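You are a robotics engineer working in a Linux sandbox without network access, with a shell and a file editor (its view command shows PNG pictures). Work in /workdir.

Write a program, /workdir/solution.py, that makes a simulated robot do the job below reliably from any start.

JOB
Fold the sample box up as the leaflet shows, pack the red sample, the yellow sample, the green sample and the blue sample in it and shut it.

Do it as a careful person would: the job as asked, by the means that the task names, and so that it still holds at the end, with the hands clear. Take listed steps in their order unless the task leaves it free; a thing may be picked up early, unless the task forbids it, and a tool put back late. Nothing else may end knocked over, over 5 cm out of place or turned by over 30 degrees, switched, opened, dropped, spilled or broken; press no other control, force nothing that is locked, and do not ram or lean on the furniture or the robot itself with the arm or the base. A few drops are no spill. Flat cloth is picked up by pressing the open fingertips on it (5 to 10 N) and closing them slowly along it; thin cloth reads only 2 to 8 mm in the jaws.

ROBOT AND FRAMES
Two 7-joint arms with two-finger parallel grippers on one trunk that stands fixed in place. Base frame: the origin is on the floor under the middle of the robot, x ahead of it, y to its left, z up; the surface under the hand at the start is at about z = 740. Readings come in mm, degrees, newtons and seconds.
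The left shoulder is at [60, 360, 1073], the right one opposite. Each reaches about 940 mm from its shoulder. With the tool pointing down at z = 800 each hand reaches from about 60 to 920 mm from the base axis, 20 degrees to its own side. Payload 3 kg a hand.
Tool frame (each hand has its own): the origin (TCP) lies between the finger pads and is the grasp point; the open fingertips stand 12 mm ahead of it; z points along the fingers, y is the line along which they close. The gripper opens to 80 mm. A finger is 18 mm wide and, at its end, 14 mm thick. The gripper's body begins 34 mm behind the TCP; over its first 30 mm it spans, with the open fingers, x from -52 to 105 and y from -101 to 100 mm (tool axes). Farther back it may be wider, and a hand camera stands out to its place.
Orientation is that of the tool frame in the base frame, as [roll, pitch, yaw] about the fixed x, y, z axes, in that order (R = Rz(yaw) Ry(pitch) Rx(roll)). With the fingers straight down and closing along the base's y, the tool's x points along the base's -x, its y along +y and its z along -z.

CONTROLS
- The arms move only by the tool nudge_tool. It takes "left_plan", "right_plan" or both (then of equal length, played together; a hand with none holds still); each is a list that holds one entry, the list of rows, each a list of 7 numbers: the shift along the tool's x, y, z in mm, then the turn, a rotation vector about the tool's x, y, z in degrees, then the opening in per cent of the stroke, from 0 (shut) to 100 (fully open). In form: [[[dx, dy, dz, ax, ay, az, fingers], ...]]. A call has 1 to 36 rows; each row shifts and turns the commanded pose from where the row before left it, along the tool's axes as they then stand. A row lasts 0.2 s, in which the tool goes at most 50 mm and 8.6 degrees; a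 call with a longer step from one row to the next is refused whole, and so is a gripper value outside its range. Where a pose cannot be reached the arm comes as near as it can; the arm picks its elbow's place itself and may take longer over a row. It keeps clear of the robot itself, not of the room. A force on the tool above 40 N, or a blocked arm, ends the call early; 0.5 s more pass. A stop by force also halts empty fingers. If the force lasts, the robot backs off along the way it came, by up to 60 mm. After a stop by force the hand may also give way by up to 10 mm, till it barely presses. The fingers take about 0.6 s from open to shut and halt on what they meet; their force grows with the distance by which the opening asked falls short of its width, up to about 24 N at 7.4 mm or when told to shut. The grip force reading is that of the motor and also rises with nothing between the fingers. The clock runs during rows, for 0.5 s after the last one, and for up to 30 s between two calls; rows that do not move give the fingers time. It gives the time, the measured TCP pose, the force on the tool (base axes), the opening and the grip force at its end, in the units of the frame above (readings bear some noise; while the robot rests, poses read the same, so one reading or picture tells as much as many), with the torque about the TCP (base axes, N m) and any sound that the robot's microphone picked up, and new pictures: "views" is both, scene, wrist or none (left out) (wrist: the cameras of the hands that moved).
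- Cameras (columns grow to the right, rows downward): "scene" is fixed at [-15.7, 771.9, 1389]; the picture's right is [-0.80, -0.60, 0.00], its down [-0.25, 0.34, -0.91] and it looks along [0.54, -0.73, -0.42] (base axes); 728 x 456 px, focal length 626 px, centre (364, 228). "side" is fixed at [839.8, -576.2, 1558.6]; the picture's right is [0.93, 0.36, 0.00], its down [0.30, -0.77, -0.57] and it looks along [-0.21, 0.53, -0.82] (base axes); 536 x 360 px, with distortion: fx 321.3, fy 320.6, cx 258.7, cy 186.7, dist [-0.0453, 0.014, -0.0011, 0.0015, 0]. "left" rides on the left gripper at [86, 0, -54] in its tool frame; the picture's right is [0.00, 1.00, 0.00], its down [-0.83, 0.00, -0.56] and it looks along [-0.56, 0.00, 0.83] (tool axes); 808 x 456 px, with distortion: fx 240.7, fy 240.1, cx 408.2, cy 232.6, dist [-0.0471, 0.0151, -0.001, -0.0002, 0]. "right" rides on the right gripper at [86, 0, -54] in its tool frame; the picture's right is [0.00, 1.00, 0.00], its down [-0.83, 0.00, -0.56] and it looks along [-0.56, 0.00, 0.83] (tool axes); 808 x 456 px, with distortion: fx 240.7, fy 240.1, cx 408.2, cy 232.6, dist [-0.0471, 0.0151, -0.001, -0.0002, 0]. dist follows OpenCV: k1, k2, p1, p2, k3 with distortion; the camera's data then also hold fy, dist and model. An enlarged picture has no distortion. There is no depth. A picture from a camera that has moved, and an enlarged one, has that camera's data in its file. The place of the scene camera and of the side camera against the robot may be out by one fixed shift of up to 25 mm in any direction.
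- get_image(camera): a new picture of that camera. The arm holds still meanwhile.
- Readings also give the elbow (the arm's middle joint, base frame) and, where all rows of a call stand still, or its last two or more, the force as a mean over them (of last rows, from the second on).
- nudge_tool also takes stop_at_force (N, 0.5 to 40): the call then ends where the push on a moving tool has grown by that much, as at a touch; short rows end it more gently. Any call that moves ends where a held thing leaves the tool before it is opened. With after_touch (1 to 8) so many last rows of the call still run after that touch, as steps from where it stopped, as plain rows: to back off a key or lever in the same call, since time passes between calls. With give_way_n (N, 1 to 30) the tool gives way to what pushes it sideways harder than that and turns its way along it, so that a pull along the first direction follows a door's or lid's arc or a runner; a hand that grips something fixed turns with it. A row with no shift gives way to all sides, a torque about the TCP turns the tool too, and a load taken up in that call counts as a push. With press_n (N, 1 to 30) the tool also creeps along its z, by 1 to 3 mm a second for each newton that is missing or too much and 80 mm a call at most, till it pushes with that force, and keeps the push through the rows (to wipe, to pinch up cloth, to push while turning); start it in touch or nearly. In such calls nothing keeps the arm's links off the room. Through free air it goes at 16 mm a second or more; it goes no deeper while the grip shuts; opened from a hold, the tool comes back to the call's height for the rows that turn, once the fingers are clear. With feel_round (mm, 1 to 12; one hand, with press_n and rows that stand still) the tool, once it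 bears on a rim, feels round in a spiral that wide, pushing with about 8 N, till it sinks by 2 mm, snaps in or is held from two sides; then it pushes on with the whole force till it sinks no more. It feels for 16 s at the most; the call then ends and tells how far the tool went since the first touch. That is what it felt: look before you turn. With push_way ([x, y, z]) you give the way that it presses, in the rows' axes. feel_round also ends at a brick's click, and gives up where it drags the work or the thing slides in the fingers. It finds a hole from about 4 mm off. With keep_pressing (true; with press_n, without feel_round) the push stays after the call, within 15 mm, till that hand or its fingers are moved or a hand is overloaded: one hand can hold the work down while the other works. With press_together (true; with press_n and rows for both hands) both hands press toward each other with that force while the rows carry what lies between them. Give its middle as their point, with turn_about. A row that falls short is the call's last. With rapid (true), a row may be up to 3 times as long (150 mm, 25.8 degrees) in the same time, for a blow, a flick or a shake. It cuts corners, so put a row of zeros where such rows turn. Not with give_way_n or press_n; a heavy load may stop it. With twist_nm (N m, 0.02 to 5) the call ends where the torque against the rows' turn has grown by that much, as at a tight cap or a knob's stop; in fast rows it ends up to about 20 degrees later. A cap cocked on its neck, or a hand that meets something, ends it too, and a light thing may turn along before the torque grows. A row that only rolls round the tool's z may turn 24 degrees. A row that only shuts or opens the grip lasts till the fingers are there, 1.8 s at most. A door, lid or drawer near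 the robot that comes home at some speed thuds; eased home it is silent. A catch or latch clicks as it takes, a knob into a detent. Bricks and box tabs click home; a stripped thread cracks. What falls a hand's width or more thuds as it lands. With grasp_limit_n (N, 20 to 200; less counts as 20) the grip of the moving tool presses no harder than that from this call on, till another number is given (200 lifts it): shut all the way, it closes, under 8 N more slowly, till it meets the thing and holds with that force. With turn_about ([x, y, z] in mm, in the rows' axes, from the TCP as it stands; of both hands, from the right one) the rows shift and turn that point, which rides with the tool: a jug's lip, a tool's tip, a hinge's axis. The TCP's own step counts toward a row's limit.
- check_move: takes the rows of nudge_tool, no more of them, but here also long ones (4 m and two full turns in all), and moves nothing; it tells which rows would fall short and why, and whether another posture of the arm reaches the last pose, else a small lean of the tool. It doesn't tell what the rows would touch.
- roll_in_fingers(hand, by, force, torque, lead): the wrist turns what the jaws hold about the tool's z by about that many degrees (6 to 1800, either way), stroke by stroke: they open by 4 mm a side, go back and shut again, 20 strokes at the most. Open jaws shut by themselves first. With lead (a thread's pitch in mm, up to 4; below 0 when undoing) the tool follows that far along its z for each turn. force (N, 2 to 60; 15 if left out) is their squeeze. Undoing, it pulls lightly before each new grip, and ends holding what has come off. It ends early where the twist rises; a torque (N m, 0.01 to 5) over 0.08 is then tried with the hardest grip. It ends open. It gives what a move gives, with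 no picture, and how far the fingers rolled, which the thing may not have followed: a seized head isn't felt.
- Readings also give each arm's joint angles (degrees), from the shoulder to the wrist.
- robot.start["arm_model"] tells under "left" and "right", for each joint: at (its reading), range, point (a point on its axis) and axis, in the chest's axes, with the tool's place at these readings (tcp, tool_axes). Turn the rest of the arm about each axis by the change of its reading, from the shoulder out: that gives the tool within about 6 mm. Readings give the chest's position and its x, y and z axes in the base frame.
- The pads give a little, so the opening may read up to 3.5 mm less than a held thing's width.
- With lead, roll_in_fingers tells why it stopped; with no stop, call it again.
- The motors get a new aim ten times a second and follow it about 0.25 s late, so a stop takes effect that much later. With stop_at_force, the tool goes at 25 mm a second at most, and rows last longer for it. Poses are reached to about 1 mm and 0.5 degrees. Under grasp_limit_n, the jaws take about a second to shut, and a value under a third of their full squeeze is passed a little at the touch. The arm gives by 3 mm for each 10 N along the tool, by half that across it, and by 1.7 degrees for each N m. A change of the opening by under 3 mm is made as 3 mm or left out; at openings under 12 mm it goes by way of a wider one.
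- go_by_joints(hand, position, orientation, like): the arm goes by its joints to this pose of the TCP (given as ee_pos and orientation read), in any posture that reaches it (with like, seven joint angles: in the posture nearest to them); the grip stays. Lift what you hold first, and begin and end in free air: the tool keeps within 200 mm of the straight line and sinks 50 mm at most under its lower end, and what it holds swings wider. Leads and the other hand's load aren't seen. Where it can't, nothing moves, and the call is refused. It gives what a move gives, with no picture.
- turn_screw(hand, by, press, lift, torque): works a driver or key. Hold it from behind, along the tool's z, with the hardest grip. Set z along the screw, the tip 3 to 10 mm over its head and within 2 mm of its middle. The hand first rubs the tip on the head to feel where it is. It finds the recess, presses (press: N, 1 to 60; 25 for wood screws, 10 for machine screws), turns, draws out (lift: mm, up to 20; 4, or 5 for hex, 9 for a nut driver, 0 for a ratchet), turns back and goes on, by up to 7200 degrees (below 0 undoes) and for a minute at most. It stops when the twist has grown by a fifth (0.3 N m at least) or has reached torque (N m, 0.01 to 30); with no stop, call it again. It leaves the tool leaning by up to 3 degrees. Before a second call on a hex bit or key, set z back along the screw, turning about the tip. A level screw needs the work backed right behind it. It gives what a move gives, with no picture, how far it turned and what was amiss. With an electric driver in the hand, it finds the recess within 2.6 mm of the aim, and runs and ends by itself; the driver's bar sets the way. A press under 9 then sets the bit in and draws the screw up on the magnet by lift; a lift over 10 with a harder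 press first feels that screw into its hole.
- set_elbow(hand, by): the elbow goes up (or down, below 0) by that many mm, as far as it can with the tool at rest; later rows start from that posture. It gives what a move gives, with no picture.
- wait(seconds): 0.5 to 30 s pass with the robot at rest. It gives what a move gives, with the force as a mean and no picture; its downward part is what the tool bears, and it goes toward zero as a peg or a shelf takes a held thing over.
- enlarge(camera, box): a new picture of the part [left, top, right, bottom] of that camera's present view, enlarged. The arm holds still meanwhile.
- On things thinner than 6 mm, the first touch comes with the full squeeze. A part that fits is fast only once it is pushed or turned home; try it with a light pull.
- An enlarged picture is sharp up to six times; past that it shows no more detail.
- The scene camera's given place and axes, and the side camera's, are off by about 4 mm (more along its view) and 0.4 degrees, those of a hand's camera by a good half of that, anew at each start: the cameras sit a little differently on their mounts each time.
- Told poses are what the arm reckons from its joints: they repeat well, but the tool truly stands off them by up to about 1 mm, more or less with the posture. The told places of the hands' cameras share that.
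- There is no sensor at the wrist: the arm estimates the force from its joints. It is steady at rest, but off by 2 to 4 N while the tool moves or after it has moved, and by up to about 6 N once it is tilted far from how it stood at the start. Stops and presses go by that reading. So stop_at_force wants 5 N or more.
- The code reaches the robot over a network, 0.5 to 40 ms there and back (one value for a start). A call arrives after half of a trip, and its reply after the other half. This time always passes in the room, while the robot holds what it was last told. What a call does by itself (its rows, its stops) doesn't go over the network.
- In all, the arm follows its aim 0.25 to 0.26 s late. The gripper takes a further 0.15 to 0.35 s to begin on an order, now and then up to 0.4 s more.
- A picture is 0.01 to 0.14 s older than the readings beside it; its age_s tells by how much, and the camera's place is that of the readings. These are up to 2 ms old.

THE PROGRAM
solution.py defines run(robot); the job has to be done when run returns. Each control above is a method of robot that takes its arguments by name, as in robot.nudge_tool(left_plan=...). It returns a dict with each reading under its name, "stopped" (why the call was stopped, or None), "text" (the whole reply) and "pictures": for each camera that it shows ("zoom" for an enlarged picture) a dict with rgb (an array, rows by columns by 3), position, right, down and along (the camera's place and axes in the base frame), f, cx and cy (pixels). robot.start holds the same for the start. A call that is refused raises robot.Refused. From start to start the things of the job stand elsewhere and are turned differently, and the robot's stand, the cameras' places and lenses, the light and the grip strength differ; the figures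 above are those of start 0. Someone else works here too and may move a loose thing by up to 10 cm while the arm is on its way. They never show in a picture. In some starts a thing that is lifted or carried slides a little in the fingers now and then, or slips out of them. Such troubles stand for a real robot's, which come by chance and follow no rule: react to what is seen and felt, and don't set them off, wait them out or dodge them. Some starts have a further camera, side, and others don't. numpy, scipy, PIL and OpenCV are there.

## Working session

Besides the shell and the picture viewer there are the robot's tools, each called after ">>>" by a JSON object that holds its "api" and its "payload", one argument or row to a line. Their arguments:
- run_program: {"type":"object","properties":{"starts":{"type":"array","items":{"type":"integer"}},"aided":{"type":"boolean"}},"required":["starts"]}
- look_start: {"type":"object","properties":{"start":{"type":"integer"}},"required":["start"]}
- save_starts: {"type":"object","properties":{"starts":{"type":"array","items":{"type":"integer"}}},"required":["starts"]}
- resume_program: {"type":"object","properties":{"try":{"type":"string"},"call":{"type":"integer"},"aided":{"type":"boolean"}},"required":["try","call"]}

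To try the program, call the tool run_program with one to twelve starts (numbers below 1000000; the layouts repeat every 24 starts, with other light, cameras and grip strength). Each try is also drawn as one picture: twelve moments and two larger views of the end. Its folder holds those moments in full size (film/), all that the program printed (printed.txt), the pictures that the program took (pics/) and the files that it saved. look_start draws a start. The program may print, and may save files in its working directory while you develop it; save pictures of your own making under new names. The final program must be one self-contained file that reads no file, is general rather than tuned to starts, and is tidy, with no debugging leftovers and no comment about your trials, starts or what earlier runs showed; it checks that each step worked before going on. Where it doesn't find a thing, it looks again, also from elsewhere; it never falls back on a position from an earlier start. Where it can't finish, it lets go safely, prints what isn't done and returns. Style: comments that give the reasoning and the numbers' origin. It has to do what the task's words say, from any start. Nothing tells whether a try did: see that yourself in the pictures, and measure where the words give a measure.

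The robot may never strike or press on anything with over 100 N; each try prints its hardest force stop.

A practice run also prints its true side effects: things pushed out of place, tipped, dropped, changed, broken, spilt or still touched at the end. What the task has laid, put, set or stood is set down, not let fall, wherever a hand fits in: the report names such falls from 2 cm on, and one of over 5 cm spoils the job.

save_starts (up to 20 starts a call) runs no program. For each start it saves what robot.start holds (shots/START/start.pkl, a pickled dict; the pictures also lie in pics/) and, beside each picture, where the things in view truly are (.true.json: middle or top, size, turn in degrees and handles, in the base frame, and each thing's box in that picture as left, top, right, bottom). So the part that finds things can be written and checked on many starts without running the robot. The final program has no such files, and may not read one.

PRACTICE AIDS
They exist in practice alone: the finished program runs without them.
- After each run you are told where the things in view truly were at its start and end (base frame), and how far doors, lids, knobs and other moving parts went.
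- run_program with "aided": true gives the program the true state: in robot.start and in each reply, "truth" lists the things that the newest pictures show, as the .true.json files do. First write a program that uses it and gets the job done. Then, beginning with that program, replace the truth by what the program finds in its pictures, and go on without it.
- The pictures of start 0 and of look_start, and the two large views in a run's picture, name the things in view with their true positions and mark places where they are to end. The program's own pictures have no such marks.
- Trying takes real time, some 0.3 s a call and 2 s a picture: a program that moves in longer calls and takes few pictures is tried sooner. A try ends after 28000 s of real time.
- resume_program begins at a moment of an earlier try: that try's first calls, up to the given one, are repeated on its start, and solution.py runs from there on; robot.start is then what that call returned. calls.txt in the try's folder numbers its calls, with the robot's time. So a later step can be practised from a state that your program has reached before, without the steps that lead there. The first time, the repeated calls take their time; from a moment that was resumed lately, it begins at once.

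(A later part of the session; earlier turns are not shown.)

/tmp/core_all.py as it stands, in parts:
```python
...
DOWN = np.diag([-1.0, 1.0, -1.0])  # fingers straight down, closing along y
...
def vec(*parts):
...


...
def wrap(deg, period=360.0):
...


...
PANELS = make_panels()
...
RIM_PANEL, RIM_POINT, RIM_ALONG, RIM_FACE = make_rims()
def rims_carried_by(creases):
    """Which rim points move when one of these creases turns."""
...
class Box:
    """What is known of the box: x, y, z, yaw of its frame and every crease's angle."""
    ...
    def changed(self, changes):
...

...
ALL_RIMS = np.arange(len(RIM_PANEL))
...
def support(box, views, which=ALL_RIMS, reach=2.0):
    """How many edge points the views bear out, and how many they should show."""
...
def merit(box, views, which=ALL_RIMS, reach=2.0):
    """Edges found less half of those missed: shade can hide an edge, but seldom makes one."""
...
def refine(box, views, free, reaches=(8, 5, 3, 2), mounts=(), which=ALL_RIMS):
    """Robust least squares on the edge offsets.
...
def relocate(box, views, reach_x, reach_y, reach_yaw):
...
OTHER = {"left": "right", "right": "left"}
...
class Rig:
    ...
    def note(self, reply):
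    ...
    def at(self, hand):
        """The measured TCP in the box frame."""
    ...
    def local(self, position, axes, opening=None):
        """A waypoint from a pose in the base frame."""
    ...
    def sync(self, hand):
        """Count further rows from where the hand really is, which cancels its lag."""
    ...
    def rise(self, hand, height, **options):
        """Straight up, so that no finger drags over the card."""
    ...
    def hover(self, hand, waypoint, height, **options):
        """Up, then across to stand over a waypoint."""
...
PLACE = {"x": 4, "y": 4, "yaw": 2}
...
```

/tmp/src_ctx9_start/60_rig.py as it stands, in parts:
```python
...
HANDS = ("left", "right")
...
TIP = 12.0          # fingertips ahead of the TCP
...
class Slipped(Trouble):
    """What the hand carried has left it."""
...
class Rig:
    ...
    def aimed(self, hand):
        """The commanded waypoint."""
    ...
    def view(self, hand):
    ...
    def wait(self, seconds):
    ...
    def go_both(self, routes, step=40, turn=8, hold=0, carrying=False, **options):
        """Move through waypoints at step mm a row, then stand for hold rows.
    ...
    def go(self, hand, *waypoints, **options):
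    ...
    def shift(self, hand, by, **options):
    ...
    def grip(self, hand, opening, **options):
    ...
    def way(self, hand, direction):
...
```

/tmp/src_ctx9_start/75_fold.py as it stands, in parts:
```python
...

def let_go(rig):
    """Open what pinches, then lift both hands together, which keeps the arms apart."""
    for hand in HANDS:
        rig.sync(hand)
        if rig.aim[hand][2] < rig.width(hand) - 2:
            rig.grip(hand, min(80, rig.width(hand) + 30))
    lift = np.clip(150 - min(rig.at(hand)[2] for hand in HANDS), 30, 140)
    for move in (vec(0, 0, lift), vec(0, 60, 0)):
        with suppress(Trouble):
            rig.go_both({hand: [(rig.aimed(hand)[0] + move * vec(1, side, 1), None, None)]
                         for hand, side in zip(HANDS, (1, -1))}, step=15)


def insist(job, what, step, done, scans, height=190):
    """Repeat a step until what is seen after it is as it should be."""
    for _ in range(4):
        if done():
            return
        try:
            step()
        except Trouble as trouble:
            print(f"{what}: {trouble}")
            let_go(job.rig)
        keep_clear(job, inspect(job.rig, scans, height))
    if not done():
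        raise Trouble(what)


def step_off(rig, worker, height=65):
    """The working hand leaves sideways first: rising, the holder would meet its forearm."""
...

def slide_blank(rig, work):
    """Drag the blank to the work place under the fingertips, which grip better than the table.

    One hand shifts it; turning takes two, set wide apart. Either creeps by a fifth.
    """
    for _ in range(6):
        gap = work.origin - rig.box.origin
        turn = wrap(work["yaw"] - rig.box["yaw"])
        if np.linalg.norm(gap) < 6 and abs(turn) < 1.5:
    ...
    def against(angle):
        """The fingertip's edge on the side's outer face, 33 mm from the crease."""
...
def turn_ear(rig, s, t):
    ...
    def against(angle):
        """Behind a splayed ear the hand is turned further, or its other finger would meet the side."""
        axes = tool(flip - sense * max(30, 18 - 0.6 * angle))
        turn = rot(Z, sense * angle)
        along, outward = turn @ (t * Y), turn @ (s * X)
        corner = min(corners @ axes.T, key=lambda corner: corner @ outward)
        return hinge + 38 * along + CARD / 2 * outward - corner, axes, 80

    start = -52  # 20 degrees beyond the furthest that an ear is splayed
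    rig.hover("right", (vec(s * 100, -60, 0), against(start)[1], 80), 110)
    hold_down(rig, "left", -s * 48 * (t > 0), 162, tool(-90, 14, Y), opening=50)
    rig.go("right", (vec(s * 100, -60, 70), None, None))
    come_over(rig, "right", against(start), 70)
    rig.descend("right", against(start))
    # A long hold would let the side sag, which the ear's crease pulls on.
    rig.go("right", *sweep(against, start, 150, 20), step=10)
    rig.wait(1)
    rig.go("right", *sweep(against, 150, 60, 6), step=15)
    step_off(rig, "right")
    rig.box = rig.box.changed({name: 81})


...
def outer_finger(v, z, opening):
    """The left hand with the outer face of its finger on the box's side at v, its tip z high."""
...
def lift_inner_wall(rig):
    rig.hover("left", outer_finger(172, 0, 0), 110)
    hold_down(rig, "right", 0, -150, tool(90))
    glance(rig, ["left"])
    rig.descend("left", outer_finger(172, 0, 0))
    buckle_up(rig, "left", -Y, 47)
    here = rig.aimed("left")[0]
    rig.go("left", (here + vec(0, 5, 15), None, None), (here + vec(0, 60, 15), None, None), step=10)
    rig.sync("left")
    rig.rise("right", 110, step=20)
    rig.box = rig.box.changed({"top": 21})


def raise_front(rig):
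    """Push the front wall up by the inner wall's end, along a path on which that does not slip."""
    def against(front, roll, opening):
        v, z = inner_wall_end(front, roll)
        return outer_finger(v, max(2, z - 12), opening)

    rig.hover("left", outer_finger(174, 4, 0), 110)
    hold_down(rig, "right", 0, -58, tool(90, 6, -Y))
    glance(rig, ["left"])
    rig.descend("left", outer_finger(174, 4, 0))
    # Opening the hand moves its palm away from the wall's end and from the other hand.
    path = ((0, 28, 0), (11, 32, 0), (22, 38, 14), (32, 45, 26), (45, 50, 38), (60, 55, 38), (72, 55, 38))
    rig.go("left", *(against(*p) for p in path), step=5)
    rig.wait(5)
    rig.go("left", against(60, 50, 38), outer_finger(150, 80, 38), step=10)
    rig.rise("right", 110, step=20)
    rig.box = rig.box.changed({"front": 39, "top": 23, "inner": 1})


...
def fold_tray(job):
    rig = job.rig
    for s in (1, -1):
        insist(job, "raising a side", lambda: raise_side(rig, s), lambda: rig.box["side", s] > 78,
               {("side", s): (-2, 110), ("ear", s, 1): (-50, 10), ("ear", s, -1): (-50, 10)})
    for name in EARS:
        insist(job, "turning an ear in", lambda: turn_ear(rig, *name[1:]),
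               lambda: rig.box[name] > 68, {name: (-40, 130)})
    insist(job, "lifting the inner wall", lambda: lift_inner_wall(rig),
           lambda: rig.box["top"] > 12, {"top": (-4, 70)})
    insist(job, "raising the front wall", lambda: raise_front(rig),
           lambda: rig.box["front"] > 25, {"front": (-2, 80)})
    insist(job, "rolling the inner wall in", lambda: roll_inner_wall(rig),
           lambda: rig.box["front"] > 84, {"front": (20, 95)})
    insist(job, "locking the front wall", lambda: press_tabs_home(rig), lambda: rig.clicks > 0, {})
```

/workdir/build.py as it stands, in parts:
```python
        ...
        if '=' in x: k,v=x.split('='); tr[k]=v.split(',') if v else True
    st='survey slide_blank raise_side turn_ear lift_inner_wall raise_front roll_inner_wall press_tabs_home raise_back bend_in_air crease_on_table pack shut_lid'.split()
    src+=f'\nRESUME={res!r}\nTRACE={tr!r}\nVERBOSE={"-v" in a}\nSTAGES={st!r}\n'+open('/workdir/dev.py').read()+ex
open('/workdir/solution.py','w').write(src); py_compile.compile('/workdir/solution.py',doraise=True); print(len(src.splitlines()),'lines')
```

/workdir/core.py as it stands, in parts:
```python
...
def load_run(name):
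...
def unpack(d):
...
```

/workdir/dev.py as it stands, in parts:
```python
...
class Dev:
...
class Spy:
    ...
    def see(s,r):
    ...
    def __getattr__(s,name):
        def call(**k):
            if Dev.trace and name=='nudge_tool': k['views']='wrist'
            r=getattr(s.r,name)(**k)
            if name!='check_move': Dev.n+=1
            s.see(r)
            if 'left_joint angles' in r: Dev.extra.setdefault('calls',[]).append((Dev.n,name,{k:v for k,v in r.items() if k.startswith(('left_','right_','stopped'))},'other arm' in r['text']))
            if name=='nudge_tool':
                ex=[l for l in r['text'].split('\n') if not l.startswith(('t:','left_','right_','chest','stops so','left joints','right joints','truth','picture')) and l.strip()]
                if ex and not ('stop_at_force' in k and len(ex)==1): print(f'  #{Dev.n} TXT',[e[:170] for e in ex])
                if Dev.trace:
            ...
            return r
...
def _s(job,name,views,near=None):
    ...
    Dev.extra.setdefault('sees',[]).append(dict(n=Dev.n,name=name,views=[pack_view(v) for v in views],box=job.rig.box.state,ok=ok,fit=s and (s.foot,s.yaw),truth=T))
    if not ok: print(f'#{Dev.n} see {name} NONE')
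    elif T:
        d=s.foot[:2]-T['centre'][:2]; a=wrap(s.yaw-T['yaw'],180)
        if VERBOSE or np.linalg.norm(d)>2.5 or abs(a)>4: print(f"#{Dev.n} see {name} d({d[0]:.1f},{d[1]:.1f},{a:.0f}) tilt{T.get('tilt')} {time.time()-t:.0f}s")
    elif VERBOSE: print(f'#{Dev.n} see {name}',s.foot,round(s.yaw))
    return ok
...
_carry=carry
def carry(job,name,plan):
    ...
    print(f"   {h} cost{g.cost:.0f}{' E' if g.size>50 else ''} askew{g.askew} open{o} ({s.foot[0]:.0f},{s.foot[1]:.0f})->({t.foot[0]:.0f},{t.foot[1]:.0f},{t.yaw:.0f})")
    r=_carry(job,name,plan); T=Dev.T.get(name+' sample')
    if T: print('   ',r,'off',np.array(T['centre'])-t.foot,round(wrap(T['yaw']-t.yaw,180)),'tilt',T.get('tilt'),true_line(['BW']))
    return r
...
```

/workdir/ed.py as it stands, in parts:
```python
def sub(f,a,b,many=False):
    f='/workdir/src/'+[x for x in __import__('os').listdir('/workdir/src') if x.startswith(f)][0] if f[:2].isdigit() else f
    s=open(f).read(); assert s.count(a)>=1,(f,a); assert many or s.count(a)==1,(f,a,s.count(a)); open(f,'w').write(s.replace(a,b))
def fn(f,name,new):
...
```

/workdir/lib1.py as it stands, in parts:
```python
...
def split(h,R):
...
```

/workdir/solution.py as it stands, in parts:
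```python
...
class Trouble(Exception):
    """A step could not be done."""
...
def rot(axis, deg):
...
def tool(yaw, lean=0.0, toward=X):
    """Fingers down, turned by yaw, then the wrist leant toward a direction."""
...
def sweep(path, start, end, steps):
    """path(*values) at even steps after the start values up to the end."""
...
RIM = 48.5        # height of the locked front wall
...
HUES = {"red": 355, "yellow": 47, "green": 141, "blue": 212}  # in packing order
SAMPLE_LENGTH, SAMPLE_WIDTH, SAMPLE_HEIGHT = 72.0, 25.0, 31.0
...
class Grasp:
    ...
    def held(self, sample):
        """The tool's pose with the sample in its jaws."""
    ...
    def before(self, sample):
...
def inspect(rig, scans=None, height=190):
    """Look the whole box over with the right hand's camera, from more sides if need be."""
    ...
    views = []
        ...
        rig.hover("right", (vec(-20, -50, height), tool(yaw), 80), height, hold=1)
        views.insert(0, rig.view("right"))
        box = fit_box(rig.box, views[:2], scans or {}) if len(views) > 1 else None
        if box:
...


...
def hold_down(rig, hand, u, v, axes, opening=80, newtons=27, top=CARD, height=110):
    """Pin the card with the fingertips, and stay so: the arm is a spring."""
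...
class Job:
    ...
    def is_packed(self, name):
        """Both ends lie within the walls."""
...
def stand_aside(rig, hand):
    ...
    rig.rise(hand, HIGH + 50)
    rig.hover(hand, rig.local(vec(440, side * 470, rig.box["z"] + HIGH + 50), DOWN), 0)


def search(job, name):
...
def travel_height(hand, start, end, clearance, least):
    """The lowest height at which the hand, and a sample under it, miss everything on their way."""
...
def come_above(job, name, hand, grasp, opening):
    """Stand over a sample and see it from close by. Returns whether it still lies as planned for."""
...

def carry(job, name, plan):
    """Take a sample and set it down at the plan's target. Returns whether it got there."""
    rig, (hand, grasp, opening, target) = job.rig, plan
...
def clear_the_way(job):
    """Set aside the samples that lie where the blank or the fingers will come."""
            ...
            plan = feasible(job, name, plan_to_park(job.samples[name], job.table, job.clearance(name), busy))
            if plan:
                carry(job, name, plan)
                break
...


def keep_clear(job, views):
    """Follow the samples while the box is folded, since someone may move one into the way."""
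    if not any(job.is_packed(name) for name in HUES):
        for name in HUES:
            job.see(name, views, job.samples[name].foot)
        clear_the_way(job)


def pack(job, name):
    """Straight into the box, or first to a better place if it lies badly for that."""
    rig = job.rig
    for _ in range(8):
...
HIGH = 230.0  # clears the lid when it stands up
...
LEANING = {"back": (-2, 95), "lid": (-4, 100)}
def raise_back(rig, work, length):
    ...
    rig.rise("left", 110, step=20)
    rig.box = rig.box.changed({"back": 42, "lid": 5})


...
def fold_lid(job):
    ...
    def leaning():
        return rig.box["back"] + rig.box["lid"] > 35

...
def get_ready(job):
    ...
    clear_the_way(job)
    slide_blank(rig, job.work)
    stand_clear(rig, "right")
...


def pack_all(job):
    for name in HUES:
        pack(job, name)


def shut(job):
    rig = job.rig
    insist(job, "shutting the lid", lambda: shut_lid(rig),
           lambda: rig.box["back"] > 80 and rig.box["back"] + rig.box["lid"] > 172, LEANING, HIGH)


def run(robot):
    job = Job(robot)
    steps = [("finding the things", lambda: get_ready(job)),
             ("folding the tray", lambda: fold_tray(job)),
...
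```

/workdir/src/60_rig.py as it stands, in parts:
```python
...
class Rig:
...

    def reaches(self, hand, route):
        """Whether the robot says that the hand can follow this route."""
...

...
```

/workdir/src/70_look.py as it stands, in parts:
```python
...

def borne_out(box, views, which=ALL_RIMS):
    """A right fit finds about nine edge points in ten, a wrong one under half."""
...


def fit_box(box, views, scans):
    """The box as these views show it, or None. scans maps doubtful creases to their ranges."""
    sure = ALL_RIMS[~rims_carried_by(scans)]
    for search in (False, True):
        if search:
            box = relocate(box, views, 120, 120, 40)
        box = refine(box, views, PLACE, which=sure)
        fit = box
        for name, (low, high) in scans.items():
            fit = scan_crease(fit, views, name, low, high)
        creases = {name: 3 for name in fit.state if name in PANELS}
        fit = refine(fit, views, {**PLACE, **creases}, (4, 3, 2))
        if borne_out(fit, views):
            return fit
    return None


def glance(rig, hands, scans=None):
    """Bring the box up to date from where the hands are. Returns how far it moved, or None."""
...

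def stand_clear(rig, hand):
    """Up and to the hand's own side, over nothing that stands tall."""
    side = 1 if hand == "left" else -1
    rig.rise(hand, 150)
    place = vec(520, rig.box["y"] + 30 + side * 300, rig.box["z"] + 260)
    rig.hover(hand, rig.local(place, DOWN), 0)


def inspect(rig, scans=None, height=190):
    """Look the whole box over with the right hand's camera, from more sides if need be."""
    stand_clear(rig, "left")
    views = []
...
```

```bash
cd /workdir
cat > /tmp/p.py <<'E'
import sys; sys.path.insert(0,'/workdir')
from ed import *
fn('40','scan_crease','''
def scan_creases(box, views, scans, keep=6):
    """The likeliest settings of these creases, each tried over its whole range.

    They are taken from the base outward, in steps that move what they carry by 2.5 mm.
    A narrow wall tells little of its own angle, so several settings are followed up.
    """
    names, ranked = list(scans), [(0.0, box)]
    for i, name in enumerate(names):
        which = ALL_RIMS[rims_carried_by([name]) & ~rims_carried_by(names[i + 1:])]
        panel = PANELS[name]
        lever = np.linalg.norm(np.cross(RIM_POINT[which] - panel.hinge, panel.axis), axis=1).max()
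        trials = [(score - 0.02 * abs(angle - box[name]), start.changed({name: angle})) for score, start in ranked
                  for angle in np.arange(*scans[name], np.degrees(2.5 / max(lever, 30)))]
        ranked = []
        for score, trial in sorted(((score + 2 * merit(trial, views, which[::2], 2.5), trial)
                                    for score, trial in trials), key=lambda r: -r[0]):
            if len(ranked) < keep and all(max(abs(trial[n] - b[n]) for n in names) > 5 for _, b in ranked):
                ranked.append((score, trial))
    return [trial for _, trial in ranked]
''')
fn('70','borne_out','''
def borne_out(box, views, which=ALL_RIMS, share=0.6, least=25):
    """A right fit finds over nine edge points in ten, a wrong place under half."""
    found, expected = support(box, views, which)
    return expected >= least and found > share * expected
''')
fn('70','fit_box','''
def fit_box(box, views, scans):
    """The box as these views show it, or None. scans maps doubtful creases to their ranges."""
    doubtful = rims_carried_by(scans)
    free = {**PLACE, **{name: 3 for name in box.state if name in PANELS}, **dict.fromkeys(scans, 8)}
    for search in (False, True):
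        if search:
            box = relocate(box, views, 120, 120, 40)
        box = refine(box, views, PLACE, which=ALL_RIMS[~doubtful])
        fit = refine(box, views, free, (8, 5, 3, 2) if scans else (4, 3, 2))
        if not all(borne_out(fit, views, ALL_RIMS[rims_carried_by([name])], 0.93, 8) for name in scans):
            others = [refine(other, views, free, (4, 3, 2)) for other in scan_creases(box, views, scans)]
            # What was expected has a start of five points.
            fit = max([fit] + others, key=lambda trial: merit(trial, views) + 5 * (trial is fit))
        if borne_out(fit, views):
            return fit
    return None
''')
E
python3 /tmp/p.py
cat > /workdir/refit.py <<'E'
import sys,time; from core import *
from multiprocessing import Pool
SHORT={('side',-1):'NS',('side',1):'FS',('ear',-1,1):'NFE',('ear',1,1):'FFE',('ear',-1,-1):'NBE',('ear',1,-1):'FBE','front':'FW','top':'WT','inner':'IW','back':'BW','lid':'LID','flap':'FL',('wing',-1):'NW',('wing',1):'FWG'}
def one(a):
    run,L=a; cv2.setNumThreads(1)
    views=[unpack(v) for v in L['views']]; scans=dict(L['scans']); T=L['truth']
    if 'front' in scans: scans={'front':(-2,95),'top':(-4,160)}
    t=time.time(); r=fit_box(Box(L['prior']),views,scans)
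    if not r: return f"{run} #{L['n']} NONE"
    sup=support(r,views); car=support(r,views,ALL_RIMS[rims_carried_by(scans)])
    bad=max([abs(r[k]-T[k]) for k in scans if k in T]+[0])>4 or np.hypot(r['x']-T['x'],r['y']-T['y'])>3
    return ('!' if bad else ' ')+f"{run} #{L['n']} {sup[0]}/{sup[1]} c{car[0]}/{car[1]} {time.time()-t:.0f}s d({r['x']-T['x']:.1f},{r['y']-T['y']:.1f},{r['yaw']-T['yaw']:.1f}) "+' '.join(f"{SHORT[k]}{r[k]:.0f}/{T[k]:.0f}" for k in SHORT if k in T and (k in scans or abs(r[k]-T[k])>4))
if __name__=='__main__':
    jobs=[(run,L) for run in sys.argv[1:] if run[0]!='-' for L in load_run(run)['looks'] if L['scans'] and L['truth']]
    with Pool(4) as p:
        for s in p.imap(one,jobs):
            if '-a' in sys.argv or s[0]!=' ' or int(s.split('s d(')[0].split()[-1])>3: print(s)
    print(len(jobs))
E
nproc; time python3 refit.py 072_start4 072_start16 072_start11 071_start0 069_start0
```

```text
2
!072_start4 #148 563/569 c66/71 5s d(-0.6,-0.8,0.2) NS86/86 NFE-20/-13 NBE-13/-13
!072_start4 #422 432/445 c195/203 1s d(-0.9,0.5,0.5) NS85/89 BW12/7 LID24/32
 072_start16 #100 693/696 c148/150 6s d(-0.4,-2.0,0.2) FS86/87 FFE-17/-16 FBE-16/-16
 072_start16 #340 438/446 c206/208 16s d(0.4,-1.1,0.1) BW4/3 LID29/31
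 072_start16 #386 434/444 c206/206 16s d(0.1,-1.2,-0.2) BW5/4 LID31/32
 072_start16 #409 440/448 c206/206 16s d(0.5,-1.0,-0.1) NS86/90 BW5/4 LID29/32
 072_start11 #167 608/608 c79/79 6s d(1.2,0.8,-0.1) NS88/88 NFE-20/-19 NBE-20/-19
 072_start11 #363 570/587 c134/144 9s d(1.0,0.8,-0.1) FW38/37 WT40/42
!072_start11 #387 460/481 c120/136 22s d(0.9,0.9,-0.2) FW40/37 WT50/56
!072_start11 #440 381/464 c57/102 9s d(1.7,0.8,-0.5) NS88/75 NFE81/93 FW57/11 WT82/155 IW4/24
 071_start0 #468 430/461 c41/49 4s d(-1.1,1.2,-0.6) FWG97/96
 071_start0 #513 339/371 c128/142 19s d(-0.7,0.8,0.1) NS85/89 FBE80/85 BW41/43 LID10/8
!069_start0 #108 595/605 c65/72 6s d(-1.8,0.6,-0.4) NS87/87 NFE-20/-15 NBE-16/-15
 069_start0 #132 560/579 c18/20 4s d(-1.5,0.3,-0.2) NFE5/-15 NBE85/83
 069_start0 #156 538/559 c33/40 4s d(-1.3,0.2,-0.2) NFE5/-15 FBE81/81
 069_start0 #176 563/572 c5/5 4s d(-2.2,0.7,-0.5) NFE-13/-11
 069_start0 #200 562/577 c15/19 4s d(-1.6,0.4,-0.5) NFE82/82
 069_start0 #282 502/544 c115/142 7s d(-0.9,0.6,0.3) FW40/39 WT30/30
64
real	0m57.951s
user	1m51.323s
sys	0m0.837s
```

```bash
cd /workdir; sed -i 's/Pool(4)/Pool(2)/' refit.py; python3 refit.py 071_start0 -a | tail -8
cat > /tmp/p.py <<'E'
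import sys; sys.path.insert(0,'/workdir')
from ed import *
# posture
sub('60','''    def reaches(self, hand, route):''','''    def unwind(self, hand):
        """With the upper arm upright, joints 1 and 3 share an axis and drift against each other
        from move to move, till the elbow swings in to the trunk. Turn them back."""
        joints = self.reading[hand + "_joint angles"]
        if abs(joints[0]) > 30 and abs(joints[1]) < 25:
            with suppress(self.robot.Refused):
                self.note(self.robot.go_by_joints(
                    hand=hand, position=self.reading[hand + "_ee_pos"],
                    orientation=self.reading[hand + "_orientation"],
                    like=[0, abs(joints[1]), wrap(joints[0] + joints[2]), joints[3], 0, *joints[5:]]))
                self.sync(hand)

    def reaches(self, hand, route):''')
fn('70','stand_clear','''
def stand_clear(rig, hand):
    """Up and to the hand's own side, over nothing that stands tall."""
    side = 1 if hand == "left" else -1
    if side * rig.at(OTHER[hand])[1] > 130 > side * -rig.at(hand)[1] - 100:
        stand_clear(rig, OTHER[hand])
    rig.rise(hand, 150)
    place = vec(520, rig.box["y"] + 30 + side * 300, rig.box["z"] + 260)
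    rig.hover(hand, rig.local(place, DOWN), 0)
    rig.unwind(hand)
''')
E
grep -n "stand_clear\|stand_aside" src/*.py
```

```text
 071_start0 #403 410/436 c200/207 0s d(-0.6,0.9,-0.5) FBE80/85 BW38/39 LID9/8 NW51/50 FWG56/52
 071_start0 #424 419/442 c208/213 0s d(-1.3,1.0,-0.3) BW6/5 LID4/6 FL57/54
 071_start0 #446 424/446 c43/51 2s d(-1.5,0.5,-0.4) FL77/76
 071_start0 #468 430/461 c41/49 2s d(-1.1,1.2,-0.6) FWG97/96
 071_start0 #490 421/451 c40/40 0s d(-1.2,0.4,-0.1) NW93/94
 071_start0 #513 339/371 c128/142 9s d(-0.7,0.8,0.1) NS85/89 FBE80/85 BW41/43 LID10/8
 071_start0 #620 291/312 c95/100 0s d(-1.2,0.7,-0.1) FBE80/89 BW88/88 LID97/94
7
src/70_look.py:43:def stand_clear(rig, hand):
src/70_look.py:53:    stand_clear(rig, "left")
src/70_look.py:139:        stand_clear(rig, "left")
src/70_look.py:147:        stand_clear(rig, "right")
src/72_pack.py:38:def stand_aside(rig, hand):
src/72_pack.py:51:        stand_aside(rig, OTHER[hand])
src/72_pack.py:72:    stand_aside(rig, OTHER[hand])
src/72_pack.py:135:        stand_aside(rig, OTHER[hand])
src/75_fold.py:57:            stand_clear(rig, "left")
src/75_fold.py:246:    stand_clear(rig, "right")
src/90_run.py:17:    stand_clear(rig, "right")
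```

```bash
cd /workdir; cat > /tmp/p2.py <<'E'
exec(open('/tmp/p.py').read())
fn('70','stand_clear','''
def stand_clear(rig, hand):
    """Up and to the hand's own side, over nothing that stands tall."""
    if hand == "left" and rig.at("right")[1] > 100:  # it has reached across for a sample
        stand_clear(rig, "right")
    side = 1 if hand == "left" else -1
    rig.rise(hand, 150)
    place = vec(520, rig.box["y"] + 30 + side * 300, rig.box["z"] + 260)
    rig.hover(hand, rig.local(place, DOWN), 0)
    rig.unwind(hand)
''')
sub('70','''        views.insert(0, rig.view("right"))
''','''        rig.unwind("right")
        views.insert(0, rig.view("right"))
''')
sub('72','''rig.box["z"] + HIGH + 50), DOWN), 0)
''','''rig.box["z"] + HIGH + 50), DOWN), 0)
    rig.unwind(hand)
''')
fn('72','carry','''
def bring(rig, hand, pose, clearance):
    """Carry the sample to this pose of the tool and lower it till it bears. Returns whether it is down."""
    width = rig.width(hand)
    # As low as may be, in case it slips.
    height = travel_height(hand, (*rig.aim[hand][:2], width), (*pose, width), clearance, 40)
    position, axes, _ = waypoint = rig.local(*pose)
    rig.rise(hand, height, step=10, carrying=True)
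    rig.hover(hand, waypoint, height, step=25, turn=6, carrying=True)
    if rig.width(hand) < width - 9:
        raise Slipped("the jaws are empty")
    rig.go(hand, (vec(*position[:2], min(height, position[2] + RIM + 10)), axes, None), step=10, carrying=True)
    rig.sync(hand)
    rig.go(hand, (position - 5 * Z, axes, None), step=4, stop_at_force=6, carrying=True)
    # Having slid in the fingers, it may touch a little early; on a wall or a neighbour, by 25 mm or more.
    return rig.at(hand)[2] < position[2] + 18


def carry(job, name, plan):
    """Take a sample and set it down at the plan's target, or else where it was."""
    rig, (hand, grasp, opening, target) = job.rig, plan
    if not come_above(job, name, hand, grasp, opening):
        return
    sample, clearance = job.samples[name], job.clearance(name)
    if rig.go(hand, rig.local(*grasp.before(sample), opening), step=5, stop_at_force=10):
        raise Trouble(f"the fingers do not get down round the {name} sample")
    rig.grip(hand, 0)
    width = rig.width(hand)
    if abs(width - grasp.size) > 9:
        raise Trouble(f"the {name} sample is not in the jaws")
    for place in (target, sample):
        if bring(rig, hand, grasp.held(place), clearance):
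            break
    rig.grip(hand, min(80, width + 8))
    rig.rise(hand, 110, step=12)
    job.samples[name] = place
    rig.grip(hand, 80)
    if not job.see(name, [rig.view(hand)], place.foot):
        search(job, name)


def move_sample(job, name, plan):
    """Carry a sample; if that goes wrong, find out where it is now."""
    try:
        carry(job, name, plan)
    except Trouble as trouble:
        print(f"moving the {name} sample: {trouble}")
        let_go(job.rig)
        job.rig.grip(plan[0], 80)
        if not job.see(name, [job.rig.view(plan[0])]):
            search(job, name)
''')
sub('72','''                carry(job, name, plan)
                break''','''                move_sample(job, name, plan)
                break''')
sub('72','''        if plan:
            carry(job, name, plan)''','''        if plan:
            move_sample(job, name, plan)''')
fn('72','keep_clear','''
def keep_clear(job, views):
    """Follow the samples while the box is folded, since someone may move one into the way."""
    if any(job.is_packed(name) for name in HUES):
        return
    for name, known in list(job.samples.items()):
        # From over the box a far sample's place is good to 25 mm only.
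        if job.see(name, views, known.foot) and np.linalg.norm(job.samples[name].foot - known.foot) < 25:
            job.samples[name] = known
    clear_the_way(job)
''')
# let_go moves to the looking part, since the packing needs it too
import re
s=open('/workdir/src/75_fold.py').read(); a=s.index('def let_go'); b=s.index('def insist'); open('/workdir/src/75_fold.py','w').write(s[:a]+s[b:])
open('/workdir/src/60_rig.py','a').write('''

def let_go(rig):
    """Set down and release what is held, then lift both hands together, which keeps the arms apart."""
    for hand in HANDS:
        rig.sync(hand)
        if rig.aim[hand][2] < rig.width(hand) - 2:
            with suppress(Trouble):
                if rig.width(hand) > SAMPLE_WIDTH - 6:
                    rig.go(hand, (vec(*rig.at(hand)[:2], TIP), None, None), step=5, stop_at_force=6)
                rig.grip(hand, min(80, rig.width(hand) + (8 if rig.width(hand) > 15 else 30)))
    lift = np.clip(150 - min(rig.at(hand)[2] for hand in HANDS), 30, 140)
    for move in (vec(0, 0, lift), vec(0, 60, 0)):
        with suppress(Trouble):
            rig.go_both({hand: [(rig.aimed(hand)[0] + move * vec(1, side, 1), None, None)]
                         for hand, side in zip(HANDS, (1, -1))}, step=15)
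''')
fn('75','slide_blank','''
def drag_blank(rig, work):
    """Fingertips grip the card better than the table does, though they creep by a sixth of the way."""
    stand_clear(rig, "left")
    hold_down(rig, "right", 0, 0, tool(90), newtons=12)
    rig.shift("right", 1.15 * (work.origin - rig.box.origin) @ rig.box.axes, step=8)
    rig.rise("right", 110, step=20)
    rig.box = rig.box.changed({"x": work["x"], "y": work["y"]})


def turn_blank(rig, work):
    """One hand would twist on the spot; two, set wide apart, turn the blank."""
    stand_clear(rig, "left")
    hold_down(rig, "right", 0, -140, tool(90), newtons=12)
    hold_down(rig, "left", 0, 140, tool(-90), newtons=12)
    gap = (work.origin - rig.box.origin) @ rig.box.axes
    turn = wrap(work["yaw"] - rig.box["yaw"])

    def route(hand):
        position, axes, _ = rig.aimed(hand)
        return sweep(lambda f: (rot(Z, f * turn) @ position + f * gap, rot(Z, f * turn) @ axes, None), 0, 1.1, 4)

    rig.go_both({hand: route(hand) for hand in HANDS}, step=6, turn=3)
    rig.go_both({hand: [(rig.aimed(hand)[0] + 100 * Z, None, None)] for hand in HANDS}, step=20)
    rig.box = rig.box.changed({key: work[key] for key in PLACE})


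def slide_blank(job):
    """Bring the blank to the work place."""
    rig, work = job.rig, job.work

    def gap():
        return np.linalg.norm(work.origin - rig.box.origin)

    insist(job, "dragging the blank", lambda: drag_blank(rig, work), lambda: gap() < 25, {})
    insist(job, "turning the blank", lambda: turn_blank(rig, work),
           lambda: gap() < 8 and abs(wrap(work["yaw"] - rig.box["yaw"])) < 2, {})
''')
sub('90','slide_blank(rig, job.work)','slide_blank(job)')
sub('75','''        """Behind a splayed ear the hand is turned further, or its other finger would meet the side."""
        axes = tool(flip - sense * max(30, 18 - 0.6 * angle))''','''        """The hand turns at either end, or its other finger would meet the side, and its flare the ear."""
        axes = tool(flip - sense * min(max(30, 18 - 0.6 * angle), 180 - angle))''')
sub('75','''    # A long hold would let the side sag, which the ear's crease pulls on.
    rig.go("right", *sweep(against, start, 150, 20), step=10)
    rig.wait(1)
    rig.go("right", *sweep(against, 150, 60, 6), step=15)
    step_off(rig, "right")
    rig.box = rig.box.changed({name: 81})''','''    # A front ear should stop short of square, to lie under the rolled wall. A back ear must not:
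    # the rising back wall would jam under it. A long hold would let the side sag.
    furthest = 154 if t > 0 else 168
    rig.go("right", *sweep(against, start, furthest, 22), step=10)
    rig.wait(1)
    rig.go("right", *sweep(against, furthest, 65, 7), step=15)
    step_off(rig, "right")
    rig.box = rig.box.changed({name: 0.54 * furthest})''')
sub('75','''lambda: rig.box[name] > 68, {name: (-40, 130)})''','''lambda: rig.box[name] > (70 if name[2] > 0 else 84), {name: (-50, 130)})''')
sub('75','''hold_down(rig, "right", 0, -58, tool(90, 6, -Y))''','''hold_down(rig, "right", 0, -58, tool(90, 6, -Y), opening=30)  # between the back ears''')
sub('75','''    # Opening the hand moves its palm away from the wall's end and from the other hand.
    path = ((0, 28, 0), (11, 32, 0), (22, 38, 14), (32, 45, 26), (45, 50, 38), (60, 55, 38), (72, 55, 38))
    rig.go("left", *(against(*p) for p in path), step=5)
    rig.wait(5)
    rig.go("left", against(60, 50, 38), outer_finger(150, 80, 38), step=10)
    rig.rise("right", 110, step=20)
    rig.box = rig.box.changed({"front": 39, "top": 23, "inner": 1})''','''    # The upper creases bend by 20 degrees before they pass enough on to the lowest one.
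    # Opening the hand moves its palm away from the wall's end and from the other hand.
    front, roll = rig.box["front"], rig.box["top"] + rig.box["inner"]
    path = [(front + (72 - front) * part, max(21 + more, roll + min(more, 20)), opening) for part, more, opening in
            ((0, 7, 0), (0.15, 11, 0), (0.3, 17, 14), (0.45, 24, 26), (0.62, 29, 38), (0.83, 34, 38), (1, 34, 38))]
    rig.go("left", *(against(*p) for p in path), step=5)
    rig.wait(5)
    rig.go("left", against(60, path[-1][1] - 5, 38), outer_finger(150, 80, 38), step=10)
    rig.rise("right", 110, step=20)
    rig.box = rig.box.changed({"front": 37, "top": max(32, roll), "inner": 1})''')
sub('75','''lambda: rig.box["top"] > 12, {"top": (-4, 70)})''','''lambda: rig.box["top"] > 8, {"top": (-4, 70)})''')
sub('75','''{"front": (-2, 80)})''','''{"front": (-2, 80), "top": (-4, 100)})''')
sub('75','''{"front": (20, 95)})''','''{"front": (-2, 95), "top": (-4, 120)})''')
sub('75','''rig.box.changed({"top": 21})''','''rig.box.changed({"top": 18})''')
sub('80','''rig.box.changed({"back": 42, "lid": 5})''','''rig.box.changed({"back": 41, "lid": 9})''')
sub('80','''        return rig.box["back"] + rig.box["lid"] > 35''','''        return rig.box["back"] > 25''')
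fn('90','pack_all','''
def pack_all(job):
    """Pack the samples in their order, until one look into the box shows all four."""
    for _ in range(3):
        for name in HUES:
            pack(job, name)
        views = inspect(job.rig, LEANING, HIGH)
        for name in HUES:
            if not job.see(name, views):
                search(job, name)
        if all(job.is_packed(name) for name in HUES):
            return
    raise Trouble("the samples do not all stay in the box")
''')
sub('/workdir/dev.py','''    r=_carry(job,name,plan); T=Dev.T.get(name+' sample')
    if T: print('   ',r,'off',''','''    r=_carry(job,name,plan); T=Dev.T.get(name+' sample')
    if T: print('   off',''')
sub('/workdir/dev.py','''    if not ok: print(f'#{Dev.n} see {name} NONE')
    elif T:''','''    if len(views)==2 and near is not None and (not ok or not T or np.linalg.norm(s.foot[:2]-T['centre'][:2])<25): pass
    elif not ok: print(f'#{Dev.n} see {name} NONE')
    elif T:''')
sub('/workdir/dev.py',"np.linalg.norm(d)>2.5 or abs(a)>4","np.linalg.norm(d)>5 or abs(a)>6")
sub('/workdir/dev.py',"            s.see(r)\n            if 'left_joint","            s.see(r)\n            if name=='go_by_joints': print(f'  #{Dev.n} unwind',k['hand'],np.round(Dev.rig.reading[k['hand']+'_joint angles'][:3]),'->',np.round(r[k['hand']+'_joint angles'][:3]),r['stopped'] or '')\n            if 'left_joint")
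sub('/workdir/build.py',"survey slide_blank","survey drag_blank turn_blank")
E
python3 /tmp/p2.py && ./build.py && python3 -m pyflakes solution.py 2>/dev/null | head
```

```text
2191 lines
```

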